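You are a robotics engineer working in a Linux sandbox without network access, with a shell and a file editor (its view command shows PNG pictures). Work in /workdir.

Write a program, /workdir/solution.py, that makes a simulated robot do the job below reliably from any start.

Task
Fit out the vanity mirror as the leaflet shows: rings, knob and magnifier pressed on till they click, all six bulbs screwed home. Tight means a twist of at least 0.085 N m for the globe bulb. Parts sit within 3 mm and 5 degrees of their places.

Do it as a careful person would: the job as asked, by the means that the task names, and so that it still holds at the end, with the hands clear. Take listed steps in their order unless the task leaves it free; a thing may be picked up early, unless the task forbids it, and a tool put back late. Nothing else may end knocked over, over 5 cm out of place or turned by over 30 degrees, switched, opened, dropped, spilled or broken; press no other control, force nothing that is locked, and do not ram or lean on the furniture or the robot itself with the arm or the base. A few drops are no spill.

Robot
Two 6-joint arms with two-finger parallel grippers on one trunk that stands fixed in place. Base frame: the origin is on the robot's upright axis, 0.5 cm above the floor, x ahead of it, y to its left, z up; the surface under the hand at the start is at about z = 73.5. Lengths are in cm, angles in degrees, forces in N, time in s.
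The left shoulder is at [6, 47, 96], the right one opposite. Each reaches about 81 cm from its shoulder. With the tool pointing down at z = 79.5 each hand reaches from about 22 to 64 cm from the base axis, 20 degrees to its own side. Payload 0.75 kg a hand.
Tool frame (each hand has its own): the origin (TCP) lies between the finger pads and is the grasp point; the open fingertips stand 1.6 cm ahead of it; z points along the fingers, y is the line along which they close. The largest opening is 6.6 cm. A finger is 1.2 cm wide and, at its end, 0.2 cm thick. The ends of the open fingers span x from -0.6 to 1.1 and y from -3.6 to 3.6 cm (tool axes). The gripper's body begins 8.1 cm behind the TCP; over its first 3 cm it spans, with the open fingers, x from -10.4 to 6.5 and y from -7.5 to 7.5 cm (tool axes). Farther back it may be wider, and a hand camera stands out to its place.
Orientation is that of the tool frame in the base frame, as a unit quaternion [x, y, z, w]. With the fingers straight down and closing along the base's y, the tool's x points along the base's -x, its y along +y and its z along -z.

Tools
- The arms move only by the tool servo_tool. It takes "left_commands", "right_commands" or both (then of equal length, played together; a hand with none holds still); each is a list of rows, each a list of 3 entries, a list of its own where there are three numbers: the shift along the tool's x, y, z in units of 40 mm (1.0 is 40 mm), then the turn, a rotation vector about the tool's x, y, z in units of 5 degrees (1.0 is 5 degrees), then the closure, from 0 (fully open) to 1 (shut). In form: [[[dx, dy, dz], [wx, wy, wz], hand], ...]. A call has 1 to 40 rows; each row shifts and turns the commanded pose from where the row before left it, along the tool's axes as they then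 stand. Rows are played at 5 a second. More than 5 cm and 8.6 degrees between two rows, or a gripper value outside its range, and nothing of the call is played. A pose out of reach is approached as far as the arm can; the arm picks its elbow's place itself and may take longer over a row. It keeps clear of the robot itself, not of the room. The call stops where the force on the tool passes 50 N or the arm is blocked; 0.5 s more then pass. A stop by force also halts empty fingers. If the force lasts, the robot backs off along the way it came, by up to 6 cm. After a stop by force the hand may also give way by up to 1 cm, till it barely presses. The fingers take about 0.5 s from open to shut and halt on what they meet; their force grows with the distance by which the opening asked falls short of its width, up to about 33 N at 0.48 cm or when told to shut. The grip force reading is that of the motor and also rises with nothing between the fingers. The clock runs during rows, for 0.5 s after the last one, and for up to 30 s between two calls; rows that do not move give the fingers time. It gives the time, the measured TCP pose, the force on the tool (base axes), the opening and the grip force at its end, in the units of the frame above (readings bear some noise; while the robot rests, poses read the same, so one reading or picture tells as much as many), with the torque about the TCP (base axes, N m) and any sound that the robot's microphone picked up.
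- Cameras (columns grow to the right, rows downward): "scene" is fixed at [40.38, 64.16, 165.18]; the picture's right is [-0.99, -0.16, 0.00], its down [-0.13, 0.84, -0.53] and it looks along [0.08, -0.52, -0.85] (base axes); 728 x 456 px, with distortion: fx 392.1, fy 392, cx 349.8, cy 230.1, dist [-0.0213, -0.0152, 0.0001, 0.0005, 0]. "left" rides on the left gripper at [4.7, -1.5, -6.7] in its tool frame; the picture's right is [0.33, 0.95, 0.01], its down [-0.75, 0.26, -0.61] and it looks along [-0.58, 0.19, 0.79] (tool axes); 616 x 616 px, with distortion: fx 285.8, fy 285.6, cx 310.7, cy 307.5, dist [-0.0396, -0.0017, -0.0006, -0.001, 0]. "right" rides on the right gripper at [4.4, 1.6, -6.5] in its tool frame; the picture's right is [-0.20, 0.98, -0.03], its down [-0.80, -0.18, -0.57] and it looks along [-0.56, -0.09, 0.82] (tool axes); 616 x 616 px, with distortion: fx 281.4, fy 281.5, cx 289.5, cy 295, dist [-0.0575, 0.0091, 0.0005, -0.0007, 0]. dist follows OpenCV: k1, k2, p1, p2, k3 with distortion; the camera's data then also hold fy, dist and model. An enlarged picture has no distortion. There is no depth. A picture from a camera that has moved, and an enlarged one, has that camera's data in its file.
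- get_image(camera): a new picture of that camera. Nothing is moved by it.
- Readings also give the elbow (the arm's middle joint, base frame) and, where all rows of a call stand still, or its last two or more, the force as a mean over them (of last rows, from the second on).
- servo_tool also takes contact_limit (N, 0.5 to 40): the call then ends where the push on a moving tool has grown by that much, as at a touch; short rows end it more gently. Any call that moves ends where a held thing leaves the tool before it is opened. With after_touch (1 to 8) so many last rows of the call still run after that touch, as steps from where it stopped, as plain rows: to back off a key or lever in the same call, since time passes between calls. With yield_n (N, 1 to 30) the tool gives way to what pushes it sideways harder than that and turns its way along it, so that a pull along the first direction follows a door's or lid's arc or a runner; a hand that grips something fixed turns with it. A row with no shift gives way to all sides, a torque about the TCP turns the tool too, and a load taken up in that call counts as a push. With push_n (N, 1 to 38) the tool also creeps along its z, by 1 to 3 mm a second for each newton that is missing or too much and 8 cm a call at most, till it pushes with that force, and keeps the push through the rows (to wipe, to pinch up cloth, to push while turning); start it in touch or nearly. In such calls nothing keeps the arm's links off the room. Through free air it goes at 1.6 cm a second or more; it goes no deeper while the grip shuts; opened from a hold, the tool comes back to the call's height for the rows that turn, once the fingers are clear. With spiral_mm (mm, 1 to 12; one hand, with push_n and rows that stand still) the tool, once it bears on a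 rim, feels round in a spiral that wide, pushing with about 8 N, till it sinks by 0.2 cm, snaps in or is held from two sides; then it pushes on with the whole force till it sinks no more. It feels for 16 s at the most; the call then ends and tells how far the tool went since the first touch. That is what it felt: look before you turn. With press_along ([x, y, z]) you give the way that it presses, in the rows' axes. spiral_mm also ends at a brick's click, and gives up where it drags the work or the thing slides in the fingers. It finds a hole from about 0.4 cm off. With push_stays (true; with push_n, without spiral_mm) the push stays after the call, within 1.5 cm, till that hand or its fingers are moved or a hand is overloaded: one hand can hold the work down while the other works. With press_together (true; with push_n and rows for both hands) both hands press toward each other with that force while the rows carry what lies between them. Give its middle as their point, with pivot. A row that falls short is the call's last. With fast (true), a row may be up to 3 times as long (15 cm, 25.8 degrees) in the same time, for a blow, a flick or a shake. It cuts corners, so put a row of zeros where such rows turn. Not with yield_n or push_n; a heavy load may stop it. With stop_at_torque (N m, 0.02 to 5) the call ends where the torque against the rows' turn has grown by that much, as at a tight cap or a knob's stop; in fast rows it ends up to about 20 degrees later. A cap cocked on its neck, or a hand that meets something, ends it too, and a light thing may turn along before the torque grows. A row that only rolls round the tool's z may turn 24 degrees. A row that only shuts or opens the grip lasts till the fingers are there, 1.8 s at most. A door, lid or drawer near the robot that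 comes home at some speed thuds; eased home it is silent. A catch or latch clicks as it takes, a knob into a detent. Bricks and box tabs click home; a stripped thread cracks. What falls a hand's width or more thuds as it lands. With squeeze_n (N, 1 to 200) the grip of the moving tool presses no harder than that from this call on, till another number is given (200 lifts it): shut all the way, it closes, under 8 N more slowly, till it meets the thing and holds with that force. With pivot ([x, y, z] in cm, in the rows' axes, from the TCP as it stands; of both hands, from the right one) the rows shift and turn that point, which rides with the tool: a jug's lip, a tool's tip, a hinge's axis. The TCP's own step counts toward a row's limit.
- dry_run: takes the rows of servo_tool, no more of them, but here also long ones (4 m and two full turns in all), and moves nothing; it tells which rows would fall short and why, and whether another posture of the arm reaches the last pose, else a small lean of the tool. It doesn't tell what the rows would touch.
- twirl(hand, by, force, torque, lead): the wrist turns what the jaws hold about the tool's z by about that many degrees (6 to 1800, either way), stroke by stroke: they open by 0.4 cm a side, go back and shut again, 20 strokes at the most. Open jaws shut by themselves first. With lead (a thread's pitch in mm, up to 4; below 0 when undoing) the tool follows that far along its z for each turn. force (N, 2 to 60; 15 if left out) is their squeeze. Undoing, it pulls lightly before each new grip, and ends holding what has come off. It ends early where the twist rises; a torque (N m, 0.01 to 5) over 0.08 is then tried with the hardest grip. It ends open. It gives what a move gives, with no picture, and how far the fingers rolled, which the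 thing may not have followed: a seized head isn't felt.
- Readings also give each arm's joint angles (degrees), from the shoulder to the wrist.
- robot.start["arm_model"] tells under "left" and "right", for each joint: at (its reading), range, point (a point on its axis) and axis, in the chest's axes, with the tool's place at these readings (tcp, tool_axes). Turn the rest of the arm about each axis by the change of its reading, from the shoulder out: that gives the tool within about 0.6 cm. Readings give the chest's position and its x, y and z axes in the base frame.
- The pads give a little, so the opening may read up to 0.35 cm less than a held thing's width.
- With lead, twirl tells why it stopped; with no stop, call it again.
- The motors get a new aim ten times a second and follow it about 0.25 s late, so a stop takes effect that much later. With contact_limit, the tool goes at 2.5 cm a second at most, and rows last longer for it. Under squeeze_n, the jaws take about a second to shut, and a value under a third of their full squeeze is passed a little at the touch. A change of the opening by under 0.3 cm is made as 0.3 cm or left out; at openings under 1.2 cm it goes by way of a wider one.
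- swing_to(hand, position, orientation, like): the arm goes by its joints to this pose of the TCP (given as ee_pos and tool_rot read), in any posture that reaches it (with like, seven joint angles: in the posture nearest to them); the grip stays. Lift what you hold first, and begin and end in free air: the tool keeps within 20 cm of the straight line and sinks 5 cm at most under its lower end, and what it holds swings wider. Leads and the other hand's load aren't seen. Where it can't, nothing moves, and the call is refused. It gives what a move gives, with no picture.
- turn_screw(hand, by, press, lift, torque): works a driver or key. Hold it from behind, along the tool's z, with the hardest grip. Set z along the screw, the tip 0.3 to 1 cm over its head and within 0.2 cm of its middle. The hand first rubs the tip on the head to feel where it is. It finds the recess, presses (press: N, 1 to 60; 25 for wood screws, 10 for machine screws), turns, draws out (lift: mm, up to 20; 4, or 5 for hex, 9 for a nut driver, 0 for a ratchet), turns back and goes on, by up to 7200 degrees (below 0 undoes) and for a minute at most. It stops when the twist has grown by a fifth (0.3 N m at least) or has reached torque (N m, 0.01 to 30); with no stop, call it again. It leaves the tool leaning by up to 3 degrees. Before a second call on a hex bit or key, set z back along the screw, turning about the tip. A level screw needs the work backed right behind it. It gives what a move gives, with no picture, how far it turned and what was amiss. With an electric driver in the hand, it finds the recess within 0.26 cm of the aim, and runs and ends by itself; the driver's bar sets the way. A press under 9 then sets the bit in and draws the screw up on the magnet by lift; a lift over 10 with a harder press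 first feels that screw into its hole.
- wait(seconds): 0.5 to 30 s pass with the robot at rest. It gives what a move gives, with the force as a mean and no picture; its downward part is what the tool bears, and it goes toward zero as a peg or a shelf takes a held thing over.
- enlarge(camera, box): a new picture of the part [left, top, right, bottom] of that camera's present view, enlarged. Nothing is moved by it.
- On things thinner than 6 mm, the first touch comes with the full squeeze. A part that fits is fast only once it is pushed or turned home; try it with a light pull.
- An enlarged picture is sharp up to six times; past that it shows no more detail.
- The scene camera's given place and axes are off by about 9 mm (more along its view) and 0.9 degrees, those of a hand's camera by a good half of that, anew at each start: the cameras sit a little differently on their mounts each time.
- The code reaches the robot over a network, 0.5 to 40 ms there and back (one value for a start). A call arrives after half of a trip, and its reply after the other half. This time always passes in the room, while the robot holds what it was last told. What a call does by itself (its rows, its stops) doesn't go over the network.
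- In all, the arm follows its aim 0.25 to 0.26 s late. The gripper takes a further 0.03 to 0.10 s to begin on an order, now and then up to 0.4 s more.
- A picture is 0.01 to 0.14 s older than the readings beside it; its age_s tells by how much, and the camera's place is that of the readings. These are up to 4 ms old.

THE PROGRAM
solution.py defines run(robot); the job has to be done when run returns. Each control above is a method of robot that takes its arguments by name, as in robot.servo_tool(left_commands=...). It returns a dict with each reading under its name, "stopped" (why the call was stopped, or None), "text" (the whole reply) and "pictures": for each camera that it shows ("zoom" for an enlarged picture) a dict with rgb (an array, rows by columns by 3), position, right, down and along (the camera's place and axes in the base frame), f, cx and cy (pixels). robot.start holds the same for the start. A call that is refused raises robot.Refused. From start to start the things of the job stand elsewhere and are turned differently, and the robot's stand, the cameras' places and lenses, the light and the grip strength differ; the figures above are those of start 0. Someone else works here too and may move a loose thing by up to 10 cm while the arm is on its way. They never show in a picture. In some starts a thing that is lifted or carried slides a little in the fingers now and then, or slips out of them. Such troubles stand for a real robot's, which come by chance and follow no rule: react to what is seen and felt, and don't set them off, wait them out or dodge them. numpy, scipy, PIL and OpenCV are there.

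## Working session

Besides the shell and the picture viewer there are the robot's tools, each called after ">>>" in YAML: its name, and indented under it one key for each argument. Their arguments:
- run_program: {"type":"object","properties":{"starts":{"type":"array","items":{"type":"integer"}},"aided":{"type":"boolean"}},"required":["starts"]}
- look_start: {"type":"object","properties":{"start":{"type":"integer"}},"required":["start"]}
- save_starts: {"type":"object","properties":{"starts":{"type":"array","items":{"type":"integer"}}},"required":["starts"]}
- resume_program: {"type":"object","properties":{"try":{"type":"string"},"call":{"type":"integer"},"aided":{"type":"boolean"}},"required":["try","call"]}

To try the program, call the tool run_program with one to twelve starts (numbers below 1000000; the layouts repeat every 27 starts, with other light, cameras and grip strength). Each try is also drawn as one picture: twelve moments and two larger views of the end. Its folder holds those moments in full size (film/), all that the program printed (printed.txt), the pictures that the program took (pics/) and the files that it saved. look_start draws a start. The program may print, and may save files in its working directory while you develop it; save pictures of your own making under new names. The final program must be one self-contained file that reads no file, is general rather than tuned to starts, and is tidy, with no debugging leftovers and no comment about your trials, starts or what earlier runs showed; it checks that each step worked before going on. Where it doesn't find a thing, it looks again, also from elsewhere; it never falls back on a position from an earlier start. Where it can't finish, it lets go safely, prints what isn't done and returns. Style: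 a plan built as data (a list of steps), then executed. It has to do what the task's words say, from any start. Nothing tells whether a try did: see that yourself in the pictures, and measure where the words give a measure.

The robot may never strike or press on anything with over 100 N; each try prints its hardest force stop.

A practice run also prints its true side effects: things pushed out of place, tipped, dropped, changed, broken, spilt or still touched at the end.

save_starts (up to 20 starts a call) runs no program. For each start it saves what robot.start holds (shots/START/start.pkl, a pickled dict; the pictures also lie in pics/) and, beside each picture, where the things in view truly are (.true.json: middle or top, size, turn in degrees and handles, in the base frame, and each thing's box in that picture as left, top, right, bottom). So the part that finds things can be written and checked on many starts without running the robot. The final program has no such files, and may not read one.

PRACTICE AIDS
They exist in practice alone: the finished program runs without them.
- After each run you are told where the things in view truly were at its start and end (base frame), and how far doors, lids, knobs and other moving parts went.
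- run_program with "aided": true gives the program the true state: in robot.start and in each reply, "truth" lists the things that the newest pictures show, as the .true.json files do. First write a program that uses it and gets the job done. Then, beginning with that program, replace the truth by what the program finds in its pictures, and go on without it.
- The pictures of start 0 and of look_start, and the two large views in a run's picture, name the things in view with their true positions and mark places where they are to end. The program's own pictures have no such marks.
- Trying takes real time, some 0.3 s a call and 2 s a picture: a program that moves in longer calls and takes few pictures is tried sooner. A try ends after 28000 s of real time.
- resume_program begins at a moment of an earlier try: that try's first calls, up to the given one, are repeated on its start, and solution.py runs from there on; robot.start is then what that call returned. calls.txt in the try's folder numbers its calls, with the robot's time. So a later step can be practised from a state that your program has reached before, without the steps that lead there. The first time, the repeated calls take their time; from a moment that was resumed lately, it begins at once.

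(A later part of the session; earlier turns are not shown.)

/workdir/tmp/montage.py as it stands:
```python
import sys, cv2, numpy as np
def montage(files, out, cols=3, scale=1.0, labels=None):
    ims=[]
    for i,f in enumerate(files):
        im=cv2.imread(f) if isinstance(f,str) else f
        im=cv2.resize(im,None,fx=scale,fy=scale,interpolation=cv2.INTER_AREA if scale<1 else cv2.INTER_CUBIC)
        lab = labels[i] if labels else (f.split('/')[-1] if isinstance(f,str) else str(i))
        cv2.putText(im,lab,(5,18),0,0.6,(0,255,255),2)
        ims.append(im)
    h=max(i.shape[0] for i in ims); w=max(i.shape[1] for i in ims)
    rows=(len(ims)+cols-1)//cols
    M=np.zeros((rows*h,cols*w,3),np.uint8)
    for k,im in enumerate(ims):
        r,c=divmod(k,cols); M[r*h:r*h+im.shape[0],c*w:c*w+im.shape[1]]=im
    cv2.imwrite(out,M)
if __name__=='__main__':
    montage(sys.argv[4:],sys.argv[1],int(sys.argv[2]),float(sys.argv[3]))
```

```bash
cd /workdir && ls && wc -l src/*.py && cat build.sh
```

```text
__pycache__
bak
build.sh
exp
pics
runs
shots
solution.py
src
start0
tmp
   169 src/a_base.py
   221 src/b_vision.py
   148 src/c_shapes.py
    84 src/d_calibration.py
   262 src/e_arm.py
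   239 src/f_search.py
   352 src/g_bench.py
   194 src/h_routes.py
   445 src/i_fitter.py
    31 src/j_run.py
  2145 total
#!/bin/bash
# build.sh        -> final solution.py ; build.sh e5 -> dev experiment
cd /workdir
if [ -z "$1" ]; then cat src/*.py > solution.py; else cat src/*.py exp/dev.py exp/help.py exp/$1.py > solution.py; fi
python -m py_compile solution.py && wc -l solution.py
```

```bash
cd /workdir && grep -n -i "leaflet" src/*.py; ls runs | tail -30; ls runs/058_start417
```

```text
src/f_search.py:12:LEAFLET_PATCHES = [(-4.0, -25.0, 2.0, 25.0, -1.0), (0.0, -21.0, 4.0, 21.0, 1.0)]
src/g_bench.py:7:# The leaflet's frame lies in the middle of its front foot; it leans back along x.
src/g_bench.py:8:LEAFLET_LAYERS = [np.transpose(combinations((0.365 * (top - 2.0) - 0.8, 21.0), (-22.0, 22.0), (top,)))
src/g_bench.py:90:        self.rack = self.leaflet = self.on_table = None
src/g_bench.py:120:        things += [self.leaflet(layer) for layer in LEAFLET_LAYERS] if self.leaflet else []
src/g_bench.py:251:        """Finds the table's outline, the leaflet, the rack and the parts that are not yet fast."""
src/g_bench.py:264:        self.leaflet = self.find_leaflet(views)
src/g_bench.py:276:            if self.leaflet:
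src/g_bench.py:277:                view.cover(self.leaflet(np.r_[LEAFLET_LAYERS[0] * [1, 1, 0] + X, LEAFLET_LAYERS[-1][:2]]))
src/g_bench.py:284:    def find_leaflet(self, views):
src/g_bench.py:288:        place, match = best_place(chart, LEAFLET_PATCHES, range(-40, 41, 2), self.table)
src/i_fitter.py:424:        """The leaflet's steps in their order; of the sockets, those farthest from the bulbs' arm come first."""
050_start397
051_start332
052_start397
053_start397
054_start397
055_start397
056_start332
057_start399
057_start400
057_start401
057_start402
057_start403
057_start404
057_start405
057_start406
057_start407
057_start409
057_start410
058_start411
058_start412
058_start413
058_start414
058_start417
058_start420
058_start424
058_start426
058_start435
058_start438
058_start440
058_start447
calls.txt
film
film.png
log.pkl
pics
printed.txt
solution.py
```

```bash
cd /workdir && cat src/f_search.py src/g_bench.py
```

```text
# ---------------------------------------------------------------- searching the table

CELL, CHART_CORNER, CHART_SIZE = 0.5, np.array([10.0, -75.0]), (190, 300)
CHART = CHART_CORNER + CELL * np.stack(np.indices(CHART_SIZE), -1)
USUAL_TABLE = 74.0

# Rectangles (left, near, right, far, weight) in a thing's own frame; each is laid over those before it.
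MIRROR_PATCHES = [(-18.0, -16.5, 18.0, 16.5, -1.0), (-15.0, -13.5, 15.0, 13.5, 1.0), (-8.3, -6.4, 8.3, 12.2, -0.3)]
RACK_PATCHES = [(-8.0, -11.5, 8.0, 11.5, -1.0), (-6.2, -9.7, 6.2, 9.7, 1.0)]
LEAFLET_PATCHES = [(-4.0, -25.0, 2.0, 25.0, -1.0), (0.0, -21.0, 4.0, 21.0, 1.0)]


def chart_points(height):
    return np.dstack([CHART, np.broadcast_to(height, CHART_SIZE)])


def look_up(view, points, farthest=75.0):
    """The colours at these points, and whether the view shows them from near enough."""
    uv = view.project(points)
    near = (view.depth(points) > 1.0) & (np.linalg.norm(points - view.pose.p, axis=-1) < farthest)
    return view.sample(uv), view.shows(uv) & near


def colours_at(views, points):
    sights = [look_up(view, points, 55.0) for view in views]
    return np.concatenate([colours[shown] for colours, shown in sights])


class Palette:
    """How one camera shows the green table and the mirror's white frame."""

    def __init__(self, views):
        colours = colours_at(views, chart_points(USUAL_TABLE))
        colours = colours[colours[:, 1] > 40.0]
        greenness = colours[:, 1] / (colours[:, 0] + 1.0)
        self.table = np.median(colours[greenness > np.percentile(greenness, 70)], axis=0)
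        self.white = self.table * [2.2, 1.8, 2.0]

    def tones(self, colours):
        """How green these colours are, the table being 1, and how much yellower and lighter than white."""
        red, green, blue = np.moveaxis(np.log((colours + 8.0) / (self.white + 8.0)), -1, 0)
        table = np.log((self.table + 8.0) / (self.white + 8.0))
        return (green - red) / max(table[1] - table[0], 0.08), red - blue, green


def greenish(green, yellow, light):
    return ramp(green, 0.35, 0.65) * ramp(light, -1.7, -1.4)


def whitish(green, yellow, light):
    return ramp(green, 0.65, 0.4) * ramp(yellow, 0.45, 0.3) * ramp(light, -0.5, -0.25)


def golden(green, yellow, light):
    return ramp(green, 0.0, -0.4) * ramp(yellow, 0.15, 0.3)


def gleaming(green, yellow, light):
    return np.maximum(golden(green, yellow, light), ramp(green, 0.65, 0.4) * ramp(light, -0.3, -0.1))


def black(green, yellow, light):
    return ramp(green, 0.9, 0.6) * ramp(yellow, 0.45, 0.3) * ramp(light, -0.55, -0.85)


def dusky(green, yellow, light):
    sheen = ramp(green, 0.5, 0.25) * ramp(yellow, 0.25, 0.12) * ramp(light, -0.1, -0.35)
    return np.maximum(black(green, yellow, light), sheen)


def shaded(green, yellow, light):
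    return ramp(light, -0.25, -0.5)


def glassy(green, yellow, light):
    return ramp(green, 0.65, 0.4) * ramp(yellow, 0.5, 0.35)


def chart_of(views, height, likeness):
    """A plan of the level at this height: 1 where the views show the likeness, -1 where they don't."""
    total, count = np.zeros(CHART_SIZE), np.zeros(CHART_SIZE)
    for view in views:
        colours, shown = look_up(view, chart_points(height))
        total += shown * (2.0 * likeness(*view.arm.palette.tones(colours)) - 1.0)
        count += shown
    return total / np.maximum(count, 1.0)


def best_place(chart, patches, yaws, height):
    """The upright pose at which the patches match the chart best, and how well, up to 1."""
    half = int(np.linalg.norm(np.abs(patches[0][:4]).reshape(2, 2).max(0)) / CELL) + 2
    offsets = CELL * (np.stack(np.indices((2 * half + 1,) * 2), -1) - half)
    best = (None, -1.0)
    for yaw in yaws:
        local, kernel = offsets @ turn(Z * yaw)[:2, :2], np.zeros(offsets.shape[:2])
        for *corners, weight in patches:
            kernel[np.all((local >= corners[:2]) & (local <= corners[2:]), axis=-1)] = weight
        match = cv2.filter2D(chart, -1, kernel / np.abs(kernel).sum(), borderType=cv2.BORDER_CONSTANT)
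        if match.max() > best[1]:
            best = (upright([*CHART.reshape(-1, 2)[match.argmax()], height], yaw), match.max())
    return best


def search_mirror(view, shape, height, covariance):
    """The best fit of the mirror anywhere in the view."""
    place, _ = best_place(chart_of([view], height, whitish), MIRROR_PATCHES, range(0, 360, 6), height)
    starts = [place @ upright(np.zeros(3), yaw) for yaw in (0.0, 90.0, 180.0, 270.0)]
    fits = [fit_pose(view, shape, start, covariance, (24, 18, 14, 10, 8, 6, 4, 3, 2, 2)) for start in starts]
    return max(fits, key=lambda fit: fit.support)


# ---------------------------------------------------------------- kinds of parts

RAYS = circle(1.0, 0.0, 12)


def disc_probes(kind, places, eye):
    """For an upright round part at each place: pairs of points just inside and just outside its outline,
    and a point on its near wall."""
    beyond = (places - eye)[:, :2] @ RAYS[:, :2].T > 0.0
    return (places[:, None] + (kind.radius - 0.45) * RAYS + Z * kind.height,
            places[:, None] + (kind.radius + 0.6) * RAYS + Z * kind.height * beyond[..., None],
            places + kind.radius * units((eye - places) * [1, 1, 0]) + Z * kind.height / 2.0)


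def ring_probes(kind, places, eye):
    return *disc_probes(kind, places, eye)[:2], places + Z * kind.height


def wall_probes(kind, places, eye):
    """Points on the near wall, each paired with one on the top and one beyond the wall's mirror image."""
    rays = (spin(Z, np.linspace(-65.0, 65.0, 7)) @ units((eye - places) * [1, 1, 0]).T).transpose(2, 0, 1)
    wall, top = places[:, None] + kind.radius * rays + Z * kind.height / 2.0, places + Z * kind.height
    return np.tile(wall, (1, 2, 1)), np.hstack([top[:, None] + (kind.radius - 0.9) * rays, wall - 2.2 * Z + 0.5 * rays]), top


def globe_probes(kind, places, eye):
    across = np.cross(places - eye, X)
    rays = RAYS[:, :2] @ units(np.stack([across, np.cross(places - eye, across)], 1))
    return places[:, None] + (kind.radius - 0.6) * rays, places[:, None] + (kind.radius + 0.6) * rays, places


@dataclass(frozen=True, eq=False)
class Kind:
    """`lying`, `entering` and `resting` are the heights of the part's frame: over the table, and over the
    mirror as it meets its peg or socket and when it has slid on."""
    name: str
    radius: float
    height: float
    body: np.ndarray
    contours: object
    probes: object
    likenesses: tuple
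    distinctness: float
    lying: float
    entering: float
    resting: float
    squeeze: float

    @property
    def opening(self):
        return min(2.0 * self.radius + 1.2, FULL_OPENING)

    @property
    def raised_contours(self):
        return raised_ring_contours if self is RING else self.contours

    def fills(self, opening):
        return -0.65 < opening - 2.0 * self.radius < 0.2


MAGNIFIER = Kind("magnifier", 2.7, 1.5, MAGNIFIER_BODY, magnifier_contours, wall_probes, (black, glassy), 0.11,
                 0.0, 1.0, 0.1, 200)
KNOB = Kind("knob", 1.3, 1.8, KNOB_BODY, knob_contours, disc_probes, (dusky, dusky), 0.33, 0.0, 1.0, 0.1, 200)
RING = Kind("ring", 1.9, 1.3, RING_BODY, ring_contours, ring_probes, (gleaming, shaded), 0.33, 0.0, 1.6, 0.1, 200)
BULB = Kind("bulb", GLOBE_RADIUS, 2.0, GLOBE, bulb_contours, globe_probes, (whitish, whitish), 0.33, 2.0, 6.1, 5.45, 14)
PARTS = ((MAGNIFIER, 1), (KNOB, 1), (RING, len(SOCKETS)), (BULB, len(SOCKETS)))
LYING_TILT, SCREWED_HOME, THREAD_PITCH = 78.0, 4.58, 0.282


def evidence_of(kind, views, support, searched):
    """For each searched cell of the chart, how much the views look as if such a part lay there."""
    places = chart_points(support + kind.lying)[searched]
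    total, count = np.zeros(CHART_SIZE), np.full(CHART_SIZE, 0.15)
    for view in views:
        inner, outer, mark = kind.probes(kind, places, view.pose.p)
        (inside, shown), tones = look_up(view, inner, 65.0), view.arm.palette.tones
        likeness = kind.likenesses[0](*tones(inside)) * shown
        likeness *= 0.4 + 0.6 * kind.likenesses[1](*tones(look_up(view, mark)[0]))[:, None]
        likely, score = likeness.mean(1) > 0.2, np.zeros(len(places))
        edge = np.tanh(np.linalg.norm(inside[likely] - look_up(view, outer[likely])[0], axis=-1) / 30.0)
        score[likely] = np.sum(likeness[likely] * edge, axis=1) / shown[likely].sum(1)
        scores, weights = np.zeros(CHART_SIZE), np.zeros(CHART_SIZE)
        scores[searched] = score
        weights[searched] = ramp(shown.mean(1), 0.7, 1.0) * (35.0 / np.linalg.norm(places - view.pose.p, axis=1)) ** 2
        total += weights * 0.5 * (scores + cv2.dilate(scores, np.ones((3, 3))))
        count += weights
    return total / count


def nearest_views(views, position):
    views = [view for view in views if look_up(view, position + circle(2.5, 0.0, 12))[1].mean() > 0.8]
    return sorted(views, key=lambda view: norm(view.pose.p - position))[:5]


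def distinctness(kind, views, pose):
    """How clearly the views show the outline of such a part near this pose."""
    shape = globe_contours if kind is BULB else kind.contours
    return sum(contrast(view, shape, best_shift(view, shape, pose, [X, Y], 0.7, 1.0), np.zeros((1, 3)), 1.5)[0]
               for view in views) / max(len(views), 1)


def bulb_at(position, top_heading, tilt):
    rotation = spin(Z, top_heading) @ spin(Y, tilt)
    return Pose(rotation, position + np.zeros(rotation.shape[:-1]))


def base_scores(view, poses):
    """How well the view shows a bulb's base at each of these poses: by its edges, and by the table it hides."""
    axis = poses(segment(-2.3 * Z, -4.0 * Z, 6))
    colours, shown = look_up(view, axis)
    green = np.mean(shown * greenish(*view.arm.palette.tones(colours)), axis=1)
    gap = max(1.5, 0.12 * view.pixels_per_cm(poses.p[0]))
    edges = [contrast(view, base_contours, poses[k], np.zeros((1, 3)), gap)[0] for k in range(len(poses.p))]
    return np.array(edges) - 0.3 * green


def globe_centre(views, position):
    """Where the views' lines of sight to the globe near this position meet."""
    weights, sums = np.eye(3) * 0.01, position * 0.01
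    for view in views:
        start = best_shift(view, globe_contours, upright(position), view.pose.R.T[:2], 1.4, 1.5)
        fit = fit_pose(view, globe_contours, start, spread([0.8] * 3, [0.1] * 3), (3, 2, 2))
        ray = unit(fit.pose.p - view.pose.p)
        weight = (np.eye(3) - 0.9 * np.outer(ray, ray)) * fit.support ** 4
        weights, sums = weights + weight, sums + weight @ fit.pose.p
    return np.linalg.solve(weights, sums)


# ---------------------------------------------------------------- the bench

PLATFORM = np.transpose(combinations((-20.0, 19.5), (-62.0, 62.0), (83.5,)))
RACK_TOP = np.transpose(combinations((-6.3, 6.3), (-9.8, 9.8), (2.1,)))
# The leaflet's frame lies in the middle of its front foot; it leans back along x.
LEAFLET_LAYERS = [np.transpose(combinations((0.365 * (top - 2.0) - 0.8, 21.0), (-22.0, 22.0), (top,)))
                  for top in np.arange(2.0, 29.0, 2.0)]
SWEEP = [posture + WAIST * waist for posture, waists in
         ((TUCKED, (45, -10)), (FOLDED, (0, 30, 60)), (STRETCHED, (60, 45, 30, 15, 0))) for waist in waists]
OTHER_VIEWPOINTS = np.array([[0, 0, 0, 0, 0, 0], [7, -6, 8, 0, 0, 25], [-8, 4, -6, 0, -6, -25]])


@dataclass(eq=False)
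class Part:
    kind: Kind
    pose: Pose

    def solids(self):
        if self.kind is not BULB:
            return [self.pose(self.kind.body)]
        return [self.pose.p + circle(radius, height, 24) for radius, height in ((2.0, 0.9), (1.75, 1.5), (1.3, 2.0))]

    def base(self, girth=1.0):
        return [self.pose(points * [girth, girth, 1.0]) for points in (NECK, THREAD) if self.kind is BULB]

    def outside(self):
        return [self.pose(self.kind.body)] + self.base()


@dataclass(eq=False)
class Step:
    """One part to be fitted: `placed` once it is on its peg or socket, `askew` if it has to come off again,
    `done` once it is fast."""
    kind: Kind
    seat: np.ndarray
    placed: bool = False
    done: bool = False
    askew: bool = False


def cells_of(points, cell=CELL):
    return np.round((np.asarray(points)[..., :2] - CHART_CORNER) / cell).astype(np.int32)


def paint(chart, points, value, cell=CELL):
    """Fills the convex outline of these points in a chart."""
    cv2.fillConvexPoly(chart, cv2.convexHull(cells_of(points, cell)[:, ::-1].copy()), float(value))


def disc(radius):
    return cv2.getStructuringElement(cv2.MORPH_ELLIPSE, (2 * round(radius) + 1,) * 2)


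class Terrain:
    """The height of everything on the table, widened by each of some margins."""

    FINE, MARGINS, PRICES = CELL / 2.0, (0.25, 0.75, 1.25, 2.0), (np.inf, 6.0, 2.0, 0.7)

    def __init__(self, table, solids):
        heights = np.full(2 * np.array(CHART_SIZE), table, np.float32)
        for points in sorted(solids, key=lambda points: points[:, 2].max()):
            paint(heights, points, points[:, 2].max(), self.FINE)
        self.layers = np.dstack([cv2.dilate(heights, disc(margin / self.FINE)) for margin in self.MARGINS])

    def gaps(self, points):
        """How far each point is above each layer."""
        cells = np.clip(cells_of(points, self.FINE), 0, np.array(self.layers.shape[:2]) - 1)
        return points[..., 2:] - self.layers[cells[..., 0], cells[..., 1]]

    def cramp(self, tools, opening):
        """A price for how near the gripper comes to things at each tool pose; infinite if it would touch."""
        near = np.any(self.gaps(tools(finger_points(opening))) < 0.0, axis=-2)
        near |= np.any(self.gaps(tools(GRIPPER_BODY)) < self.MARGINS, axis=-2)
        return np.where(near, self.PRICES, 0.0).max(-1)

    def hazard(self, way):
        """A price for how near to things a body passes, given its points at each stage of its way."""
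        return np.sum(np.maximum(1.5 - self.gaps(way).min(1), 0.0) @ [10.0, 3.0, 1.0, 0.5])


class Bench:
    """The two arms and what they have seen of the table."""

    def __init__(self, robot):
        self.calibration = Calibration()
        self.arms = [Arm(robot, hand, self.calibration) for hand in SIDE]
        self.plan, self.loose, self.missed, self.setbacks = [], [], [], 0
        self.rack = self.leaflet = self.on_table = None

    @property
    def mirror(self):
        return self.calibration.mirror()

    @property
    def table(self):
        return self.mirror.p[2] - PLATE_HEIGHT

    @property
    def clicked(self):
        return any(arm.clicked for arm in self.arms)

    def mounted(self, plan=None):
        return [Part(step.kind, self.mirror @ upright(step.seat + Z * self.height_of(step)))
                for step in plan or self.plan if step.placed]

    @staticmethod
    def height_of(step):
        return SCREWED_HOME if step.kind is BULB and step.done else step.kind.resting

    def terrain(self, without=None, plan=None, headroom=0.2):
        """The terrain as it is, or with another plan. Of the part `without`, which is to be gripped, only the
        core of a bulb's base counts."""
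        things = [self.mirror(SOCKET_BODY + socket) for socket in SOCKETS]
        things += [self.mirror(peg + circle(0.5, PEG_HEIGHT)) for peg in (THIN_PEG, THICK_PEG)]
        for part in self.loose + self.mounted(plan):
            things += part.base(0.6) if part is without else part.base() + part.solids()
        things += [self.rack(RACK_TOP)] if self.rack else []
        things += [self.leaflet(layer) for layer in LEAFLET_LAYERS] if self.leaflet else []
        return Terrain(self.table, [PLATFORM, self.mirror(PLATE_TOP)] + [points + Z * headroom for points in things])

    def terrain_before(self, step):
        return self.terrain(plan=[other for other in self.plan if other is not step])

    def supports(self):
        """A chart of the heights on which a part can lie."""
        heights = np.full(CHART_SIZE, self.table)
        for points in ([self.rack(RACK_TOP)] if self.rack else []) + [self.mirror(PLATE_TOP)]:
            paint(heights, points, points[0, 2])
        return heights

    # ------------------------------------------------------------ following the mirror

    def mirror_contours(self, view, pose):
        contours = plate_contours(view, pose)
        placed = [step for step in self.plan if step.placed]
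        for socket in SOCKETS:
            if not any(step.seat is socket for step in placed):
                contours += outline(view, pose, SOCKET_BODY + socket, BLUE)
        for step in placed:
            if step.kind is RING:
                contours += outline(view, pose, RING_BODY + step.seat, ANY_CHANGE, 0.6)
            elif step.kind is not BULB:
                contours += outline(view, pose, step.kind.body + step.seat, BLUE)
        return contours

    def hide(self, view, held=None):
        """Places a view and marks in it what stands in front of the mirror."""
        view.place()
        for part in self.loose + self.mounted():
            if part.kind is BULB:
                view.cover(part.pose(GLOBE), 4)
                view.cover(part.pose(np.r_[NECK, THREAD]) if part in self.loose else part.pose(NECK))
        if held is not None:
            for points in held.outside():
                view.cover(points, 6)

    def follow_mirror(self, view, held=None):
        """Fits the mirror to a view, searching ever more widely, and learns from it. Tells whether it was found."""
        self.hide(view, held)
        expected, shape = self.mirror, self.mirror_contours
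        doubt = self.calibration.expectation(view.arm.hand, view.q)
        deviation = math.sqrt(doubt[0, 0] + doubt[1, 1])
        loose = 9.0 * doubt + spread(1.0, 1.0, 0.0, 0.0, 0.0, 4.0)
        start = best_shift(view, shape, expected, [X, Y], np.clip(3.0 * deviation, 0.3, 2.5))
        fit = fit_pose(view, shape, expected, 9.0 * doubt, (8, 6, 4, 3, 2, 2), start)
        if fit.support < 0.75:
            starts = [best_shift(view, shape, expected @ upright(np.zeros(3), yaw), [X, Y], 2.0, 3.0) for yaw in (0, -3, 3)]
            fits = [fit_pose(view, shape, expected, loose, (18, 14, 10, 8, 6, 4, 3, 2, 2), start) for start in starts]
            fit = max([fit] + fits, key=lambda other: other.support * (other.matches > 80) + 0.1 * (other is fit))
        if fit.support < 0.6:
            fit = search_mirror(view, shape, expected.p[2], loose)
            fit.support *= fit.matches > 220
        if fit.support < 0.6 or fit.matches < 25:
            return False
        miss = expected.step_to(fit.pose)
        self.calibration.loosen_mirror(2.0 * max(norm(miss[:2]) - 3.0 * deviation, 0.0),
                                       2.0 * max(abs(miss[5]) - 3.0 * math.sqrt(doubt[5, 5]), 0.0))
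        self.calibration.learn(view.arm.hand, view.q, fit)
        view.place()
        return True

    def faces_mirror(self, view):
        return look_up(view, self.mirror(box_points((-13.0, 13.0), (-11.0, 11.0), (0.0, 0.0))), 55.0)[1].mean() > 0.5

    def blindness(self, arm, tools):
        """A price for how few of the mirror's corners and sockets the camera faces at each of these tool poses."""
        cameras = tools @ arm.mount
        rays = (self.mirror(np.r_[PLATE_TOP, GLASS_CORNERS, SOCKETS]) - cameras.p[..., None, :]) @ cameras.R
        return 2.0 * ramp(np.sum(np.abs(rays[..., :2]).max(-1) < 0.9 * rays[..., 2], axis=-1), 8.0, 1.0)

    # ------------------------------------------------------------ looking over the table

    def sweep(self, arm):
        views = []
        for posture in SWEEP:
            arm.swing(posture + OTHER_VIEWPOINTS[max(self.setbacks - 1, 0) % len(OTHER_VIEWPOINTS)])
            views.append(arm.look())
        arm.swing(HOME)
        return views

    def get_to_know(self):
        """Finds the mirror, calibrates each arm on it and takes stock of the table."""
        views = []
        for arm in self.arms:
            arm.jump(HOME)
        for arm in self.arms:
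            own = self.sweep(arm)
            if arm.find_mount(own) < 0.5:
                raise Trouble(f"the {arm.hand} camera does not show its fingers")
            for view in own:
                view.place()
            arm.palette = Palette(own)
            views += own
        self.find_mirror(views)
        for arm in self.arms:
            for back, height, lean, roll in ((14.0, 13.0, 0.0, 50.0), (14.0, 13.0, 0.0, -50.0), (8.0, 12.0, 30.0, 0.0)):
                toward = outward(arm.hand, self.mirror.p)
                pose = leaning(upright(self.mirror.p, toward)([-back, 0.0, height]), toward, lean, roll)
                if np.isfinite(arm.strain(pose)):
                    arm.swing(arm.joints(pose))
                    self.follow_mirror(arm.look())
            arm.swing(HOME)
        self.take_stock(views)

    def find_mirror(self, views):
        height, fits = USUAL_TABLE + PLATE_HEIGHT, []
        for view in views:
            view.place()
            fits.append(search_mirror(view, self.mirror_contours, height, spread([1.5] * 3, [4.0] * 3)))
        merits = [fit.matches * (fit.support > 0.7) for fit in fits]
        if max(merits) < 180:
            raise Trouble("the mirror is nowhere to be seen")
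        best = fits[np.argmax(merits)].pose
        self.calibration.place_mirror(upright([*best.p[:2], height], heading(best.R[:, 0])), [3.0, 3.0, 0.8, 6.0])
        for k in np.argsort(merits)[::-1]:
            if merits[k] >= 180:
                self.follow_mirror(views[k])

    def survey(self):
        """Looks over the whole table again, starting with both arms at home."""
        self.loose, views = [], [view for arm in self.arms for view in self.sweep(arm)]
        self.calibration.loosen_mirror(0.3, 1.0)
        for view in views:
            if self.faces_mirror(view):
                self.follow_mirror(view)
        self.take_stock(views)

    def take_stock(self, views):
        """Finds the table's outline, the leaflet, the rack and the parts that are not yet fast."""
        self.loose = []
        for view in views:
            self.hide(view)
        for arm in self.arms:
            frame = self.mirror(np.concatenate([segment([x, -12.5, 0.0], [x, 12.5, 0.0], 20) for x in (-14.2, 14.2)]))
            whites = colours_at([view for view in views if view.arm is arm], frame)
            arm.palette.white = np.median(whites, axis=0) if len(whites) > 10 else arm.palette.white
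        self.rack, green = self.find_rack(views), chart_of(views, self.table, greenish) > 0.3
        _, labels, stats, _ = cv2.connectedComponentsWithStats(cv2.morphologyEx(np.uint8(green), cv2.MORPH_OPEN, disc(2)))
        large = 1 + np.flatnonzero(stats[1:, cv2.CC_STAT_AREA] > 600)
        self.on_table = np.zeros(CHART_SIZE, np.uint8)
        paint(self.on_table, np.r_[CHART[np.isin(labels, large)], self.mirror(PLATE_TOP)[:, :2]], 1)
        self.leaflet = self.find_leaflet(views)
        for step in self.plan:
            step.placed = step.done or self.sits_on_seat(step, views)
            if step.placed and step.askew:
                step.placed = False
                self.loose.append(Part(step.kind, self.mirror @ upright(step.seat + 0.5 * Z)))
                self.missed.append(self.loose[-1])
        searched = cv2.dilate(self.on_table, disc(2))
        for points in [self.mirror(seat + circle(2.0, 0.0)) for seat in SOCKETS] + [p.solids()[0] for p in self.mounted()]:
            paint(searched, points, 0)
        for view in views:
            self.hide(view)
            if self.leaflet:
                view.cover(self.leaflet(np.r_[LEAFLET_LAYERS[0] * [1, 1, 0] + X, LEAFLET_LAYERS[-1][:2]]))
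        self.find_parts(views, searched > 0)

    def find_rack(self, views):
        place, match = best_place(chart_of(views, self.table + 2.1, golden), RACK_PATCHES, range(0, 180, 2), self.table)
        return place if match > 0.5 else None

    def find_leaflet(self, views):
        for view in views:
            view.cover(self.mirror(np.r_[PLATE_TOP, PLATE_TOP - Z * PLATE_HEIGHT]), 5)
        chart = -chart_of(views, self.table, greenish) * cv2.erode(self.on_table, disc(3))
        place, match = best_place(chart, LEAFLET_PATCHES, range(-40, 41, 2), self.table)
        return place if match > 0.3 else None

    def sits_on_seat(self, step, views):
        for view in views:
            view.place()
        kind, marks = step.kind, []
        pose = self.mirror @ upright(step.seat + Z * (kind.resting - 0.4 * (kind is BULB)))
        shape = globe_contours if kind is BULB else kind.contours
        for view in nearest_views(views, pose.p)[:3]:
            if kind is RING:
                tones = view.arm.palette.tones(look_up(view, pose(circle(1.75, 1.1)))[0])
                marks.append(0.8 * np.mean(golden(*tones) + 1.0 - whitish(*tones)))
            else:
                start = best_shift(view, shape, pose, [Z, np.zeros(3)], 0.5, 1.0)
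                marks.append(fit_pose(view, shape, start, spread([0.15] * 3, [0.1] * 3), (3, 2, 2)).support)
        return np.mean(marks) > (0.5 if step.placed else 0.62) if marks else step.placed

    def misses_at(self, kind, position):
        return sum(part.kind is kind and norm(part.pose.p - position) < 1.5 for part in self.missed)

    def find_parts(self, views, searched):
        """Takes the likeliest place of any kind of part that is still wanted, again and again. The more
        setbacks there were, the fainter a sign will do, but not where a close look has twice shown nothing."""
        leniency = 1.0 - 0.1 * max(self.setbacks - 2, 0)
        wanted = {kind: count - sum(part.kind is kind for part in self.loose + self.mounted()) for kind, count in PARTS}
        supports = self.supports()
        evidence = {kind: evidence_of(kind, views, supports, searched) * np.where(supports > self.table, 0.8, 1.0)
                    for kind in wanted if wanted[kind]}
        while any(wanted.values()):
            kind = max((kind for kind in wanted if wanted[kind]), key=lambda kind: evidence[kind].max())
            cell = np.unravel_index(evidence[kind].argmax(), CHART_SIZE)
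            if evidence[kind][cell] < 0.35 * leniency:
                break
            pose = upright(np.r_[CHART[cell], supports[cell] + kind.lying])
            clearness = evidence[kind][cell] * distinctness(kind, nearest_views(views, pose.p), pose)
            if clearness < kind.distinctness * leniency ** 2 or self.misses_at(kind, pose.p) > 1:
                paint(evidence[kind], pose(circle(1.5, 0.0)), 0.0)
                continue
            self.loose.append(Part(kind, self.lie_of_bulb(views, pose.p) if kind is BULB else pose))
            wanted[kind] -= 1
            for other, chart in evidence.items():
                paint(chart, pose(circle(0.85 * (kind.radius + other.radius), 0.0)), 0.0)

    def support_under(self, points):
        cells = np.clip(cells_of(points), 0, np.array(CHART_SIZE) - 1)
        return self.supports()[cells[..., 0], cells[..., 1]]

    def lie_of_bulb(self, views, position, before=None):
        """The pose of a bulb whose globe is about here, by where the nearest views show its base."""
        views = nearest_views(views, position)
        if before is None:
            position = globe_centre(views, globe_centre(views, position))
        floor = self.support_under(position)
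        if self.table < floor < self.mirror.p[2] and position[2] - floor > 2.55:
            return upright(position)
        poses = bulb_at(position, *combinations(range(0, 360, 8), (30.0, 54.0, LYING_TILT, 102.0)))
        threads = poses(THREAD[::6])
        scores = -0.1 * ramp(np.abs((threads[..., 2] - self.support_under(threads)).min(1) - 0.3), 0.5, 1.2)
        if before is not None:
            scores += 0.25 * (poses.R[:, :, 2] @ before.R[:, 2] > 0.97)
        for view in views:
            centre = fit_pose(view, globe_contours, upright(position), spread([0.3] * 3, [0.1] * 3), (5, 3, 2)).pose.p
            scores += base_scores(view, poses.shifted(centre - position)) / len(views)
        return poses[scores.argmax()]
```

```bash
cd /workdir && cat exp/help.py tmp/d4.py tmp/ed.py tmp/lib.py; cat runs/058_start417/printed.txt | tail -30; ls runs/058_start417/pics | wc -l
```

```text
def P_(t): return t and Pose(t[1],t[2])
KINDS={k.name:k for k,_ in PARTS}
def part_(t): return t and Part(KINDS[t[1]],P_(t[2]))
def seat_(s): return next(x for x in SOCKETS+[THIN_PEG,THICK_PEG] if np.allclose(x,s))
def rebuild(st):
    B=Fitter.__new__(Fitter); B.calibration=Calibration(); B.calibration.state=st['cal'].copy(); B.calibration.covariance=st['cov'].astype(float); B.arms=[]
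    for t in st['arms']:
        a=Arm.__new__(Arm); a.calibration=B.calibration; a.hand,a.q,a.command,a.load,a.mount,a.opening,a.force,a.leads=t[1],t[2],t[3],part_(t[4]),P_(t[5]),t[6],t[7],t[8]; a.given_mount=P_(t[10])
        a.way,a.closure=t[11:13] if len(t)>11 else (-np.ones(6),0.); a.clicked=False; a.stopped=None; a.stops_in_a_row=0; a.shunned=[]; B.missed=[]; B.setbacks=0
        a.palette=Palette.__new__(Palette); a.palette.table,a.palette.white=t[9] or (None,None); B.arms.append(a)
    B.loose=[part_(t) for t in st['loose'] or []]; B.plan=[Step(KINDS[t[1]],seat_(t[2]),t[3],t[4]) for t in st['plan'] or []]; B.rack=P_(st['rack']); B.leaflet=P_(st['leaflet'])
    if st.get('on_table') is None: B.on_table=np.zeros(CHART_SIZE,np.uint8); paint(B.on_table,np.transpose(combinations((30,80),(-52,52))),1)
    elif st['on_table'] is not False: B.on_table=np.unpackbits(st['on_table'])[:CHART_SIZE[0]*CHART_SIZE[1]].reshape(CHART_SIZE)
    return B
def revive(robot,run,n):
    L=pickle.load(open(f'/workdir/runs/{run}/log.pkl','rb')); B=rebuild([e for e in L if e.get('state') and e['n']==n][-1]['state']); FIT[0]=B
    for a in B.arms: a.robot=robot
    robot.n=n; return B
def revive_at(robot,run,n):
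    """state at any call n: last full state, last follow, then rolls and grips"""
    L=pickle.load(open(f'/workdir/runs/{run}/log.pkl','rb')); B=rebuild([e for e in L if e.get('state') and e['n']<=n][-1]['state']); FIT[0]=B
    for a in B.arms:
        a.robot=robot; k=[e for e in L if e.get('tag')=='<follow' and e['n']<=n and e['args'][0][1]==a.hand][-1]; t=k['args'][0]
        a.command,a.leads,a.way,a.closure,a.load=t[3],t[8],t[11],t[12],part_(t[4])
        for e in L:
            rows=e.get('kw',{}).get(a.hand+'_commands')
            if rows and k['n']<e['n']<=n: a.command=a.command+TWIST*SIDE[a.hand]*5*sum(r[1][2] for r in rows); a.closure=rows[-1][2]
        a.read(robot.start) if a.hand+'_ee_pos' in robot.start else None; a.clicked=False
    robot.n=n; return B
NOSHOW=1
exec(open('/workdir/tmp/an.py').read())
G=Log(sys.argv[1])
for e in G.L:
    if e.get('tag')=='<take_stock':
        B=rebuild(e['state']); print(e['n'],round(B.table,2),[(p.kind.name[0],p.pose.p) for p in B.loose if p.kind is not BULB],'leaflet',B.leaflet and B.leaflet.p)
    if e.get('tag')=='>locate': at=e['args'][2][2][2]
    if e.get('tag')=='<fit_pose': last=e['result']
    if e.get('tag')=='!locate': print(e['n'],'miss',at,last[1][2],last[2:])
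import os
class F:
    def __init__(s,name):
        s.p=[f'/workdir/src/{f}' for f in os.listdir('/workdir/src') if f.startswith(name)][0] if len(name)==1 else name; s.s=open(s.p).read()
    def r(s,a,b,n=1):
        assert s.s.count(a)>=1 and (n==0 or s.s.count(a)==n),(s.s.count(a),a); s.s=s.s.replace(a,b); return s.w()
    def sub(s,a,b,new):
        i=s.s.index(a); j=s.s.index(b,i+1) if b else len(s.s); s.s=s.s[:i]+new+s.s[j:]; return s.w()
    def w(s): open(s.p,'w').write(s.s); return s
import sys,pickle,glob,json,os,time; sys.path.insert(0,'/workdir/tmp')
for f in sorted(glob.glob('/workdir/src/*.py')): exec(compile(open(f).read(),f,'exec'))
np.set_printoptions(precision=2,suppress=True,linewidth=200)
from montage import montage
def campose(pic):
    u,_,vt=np.linalg.svd(np.array([pic['right'],pic['down'],pic['along']],float).T); return Pose(u@vt,np.array(pic['position'],float))
def bgr(v): return np.clip(v.image[...,::-1],0,255).astype(np.uint8).copy()
def dots(im,uv,c=(0,0,255),r=1):
    for u in np.reshape(uv,(-1,2)): cv2.circle(im,(int(u[0]*16),int(u[1]*16)),int(r*16),c,-1,cv2.LINE_AA,4)
def drawfit(im,v,shape,pose,c=(0,0,255),r=1): dots(im,v.project(pose(gather(v,pose,shape(v,pose))[0])),c,r)
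Setback: the right arm was stopped: stopped in row 28 (right hand): the held thing left the tool; the commanded pose is now the measured one
Setback: the magnifier is no longer where it was
Setback: the magnifier sits badly in the fingers
Setback: the ring is no longer where it was
Setback: no ring lies where it can be taken
Setback: no ring lies where it can be taken
Setback: no ring lies where it can be taken
Setback: no ring lies where it can be taken
Setback: the ring is no longer where it was
Setback: the ring is no longer where it was
Not done: ring, bulb.
calls 1416 pics 353 t 2325 cpu 147
712
```

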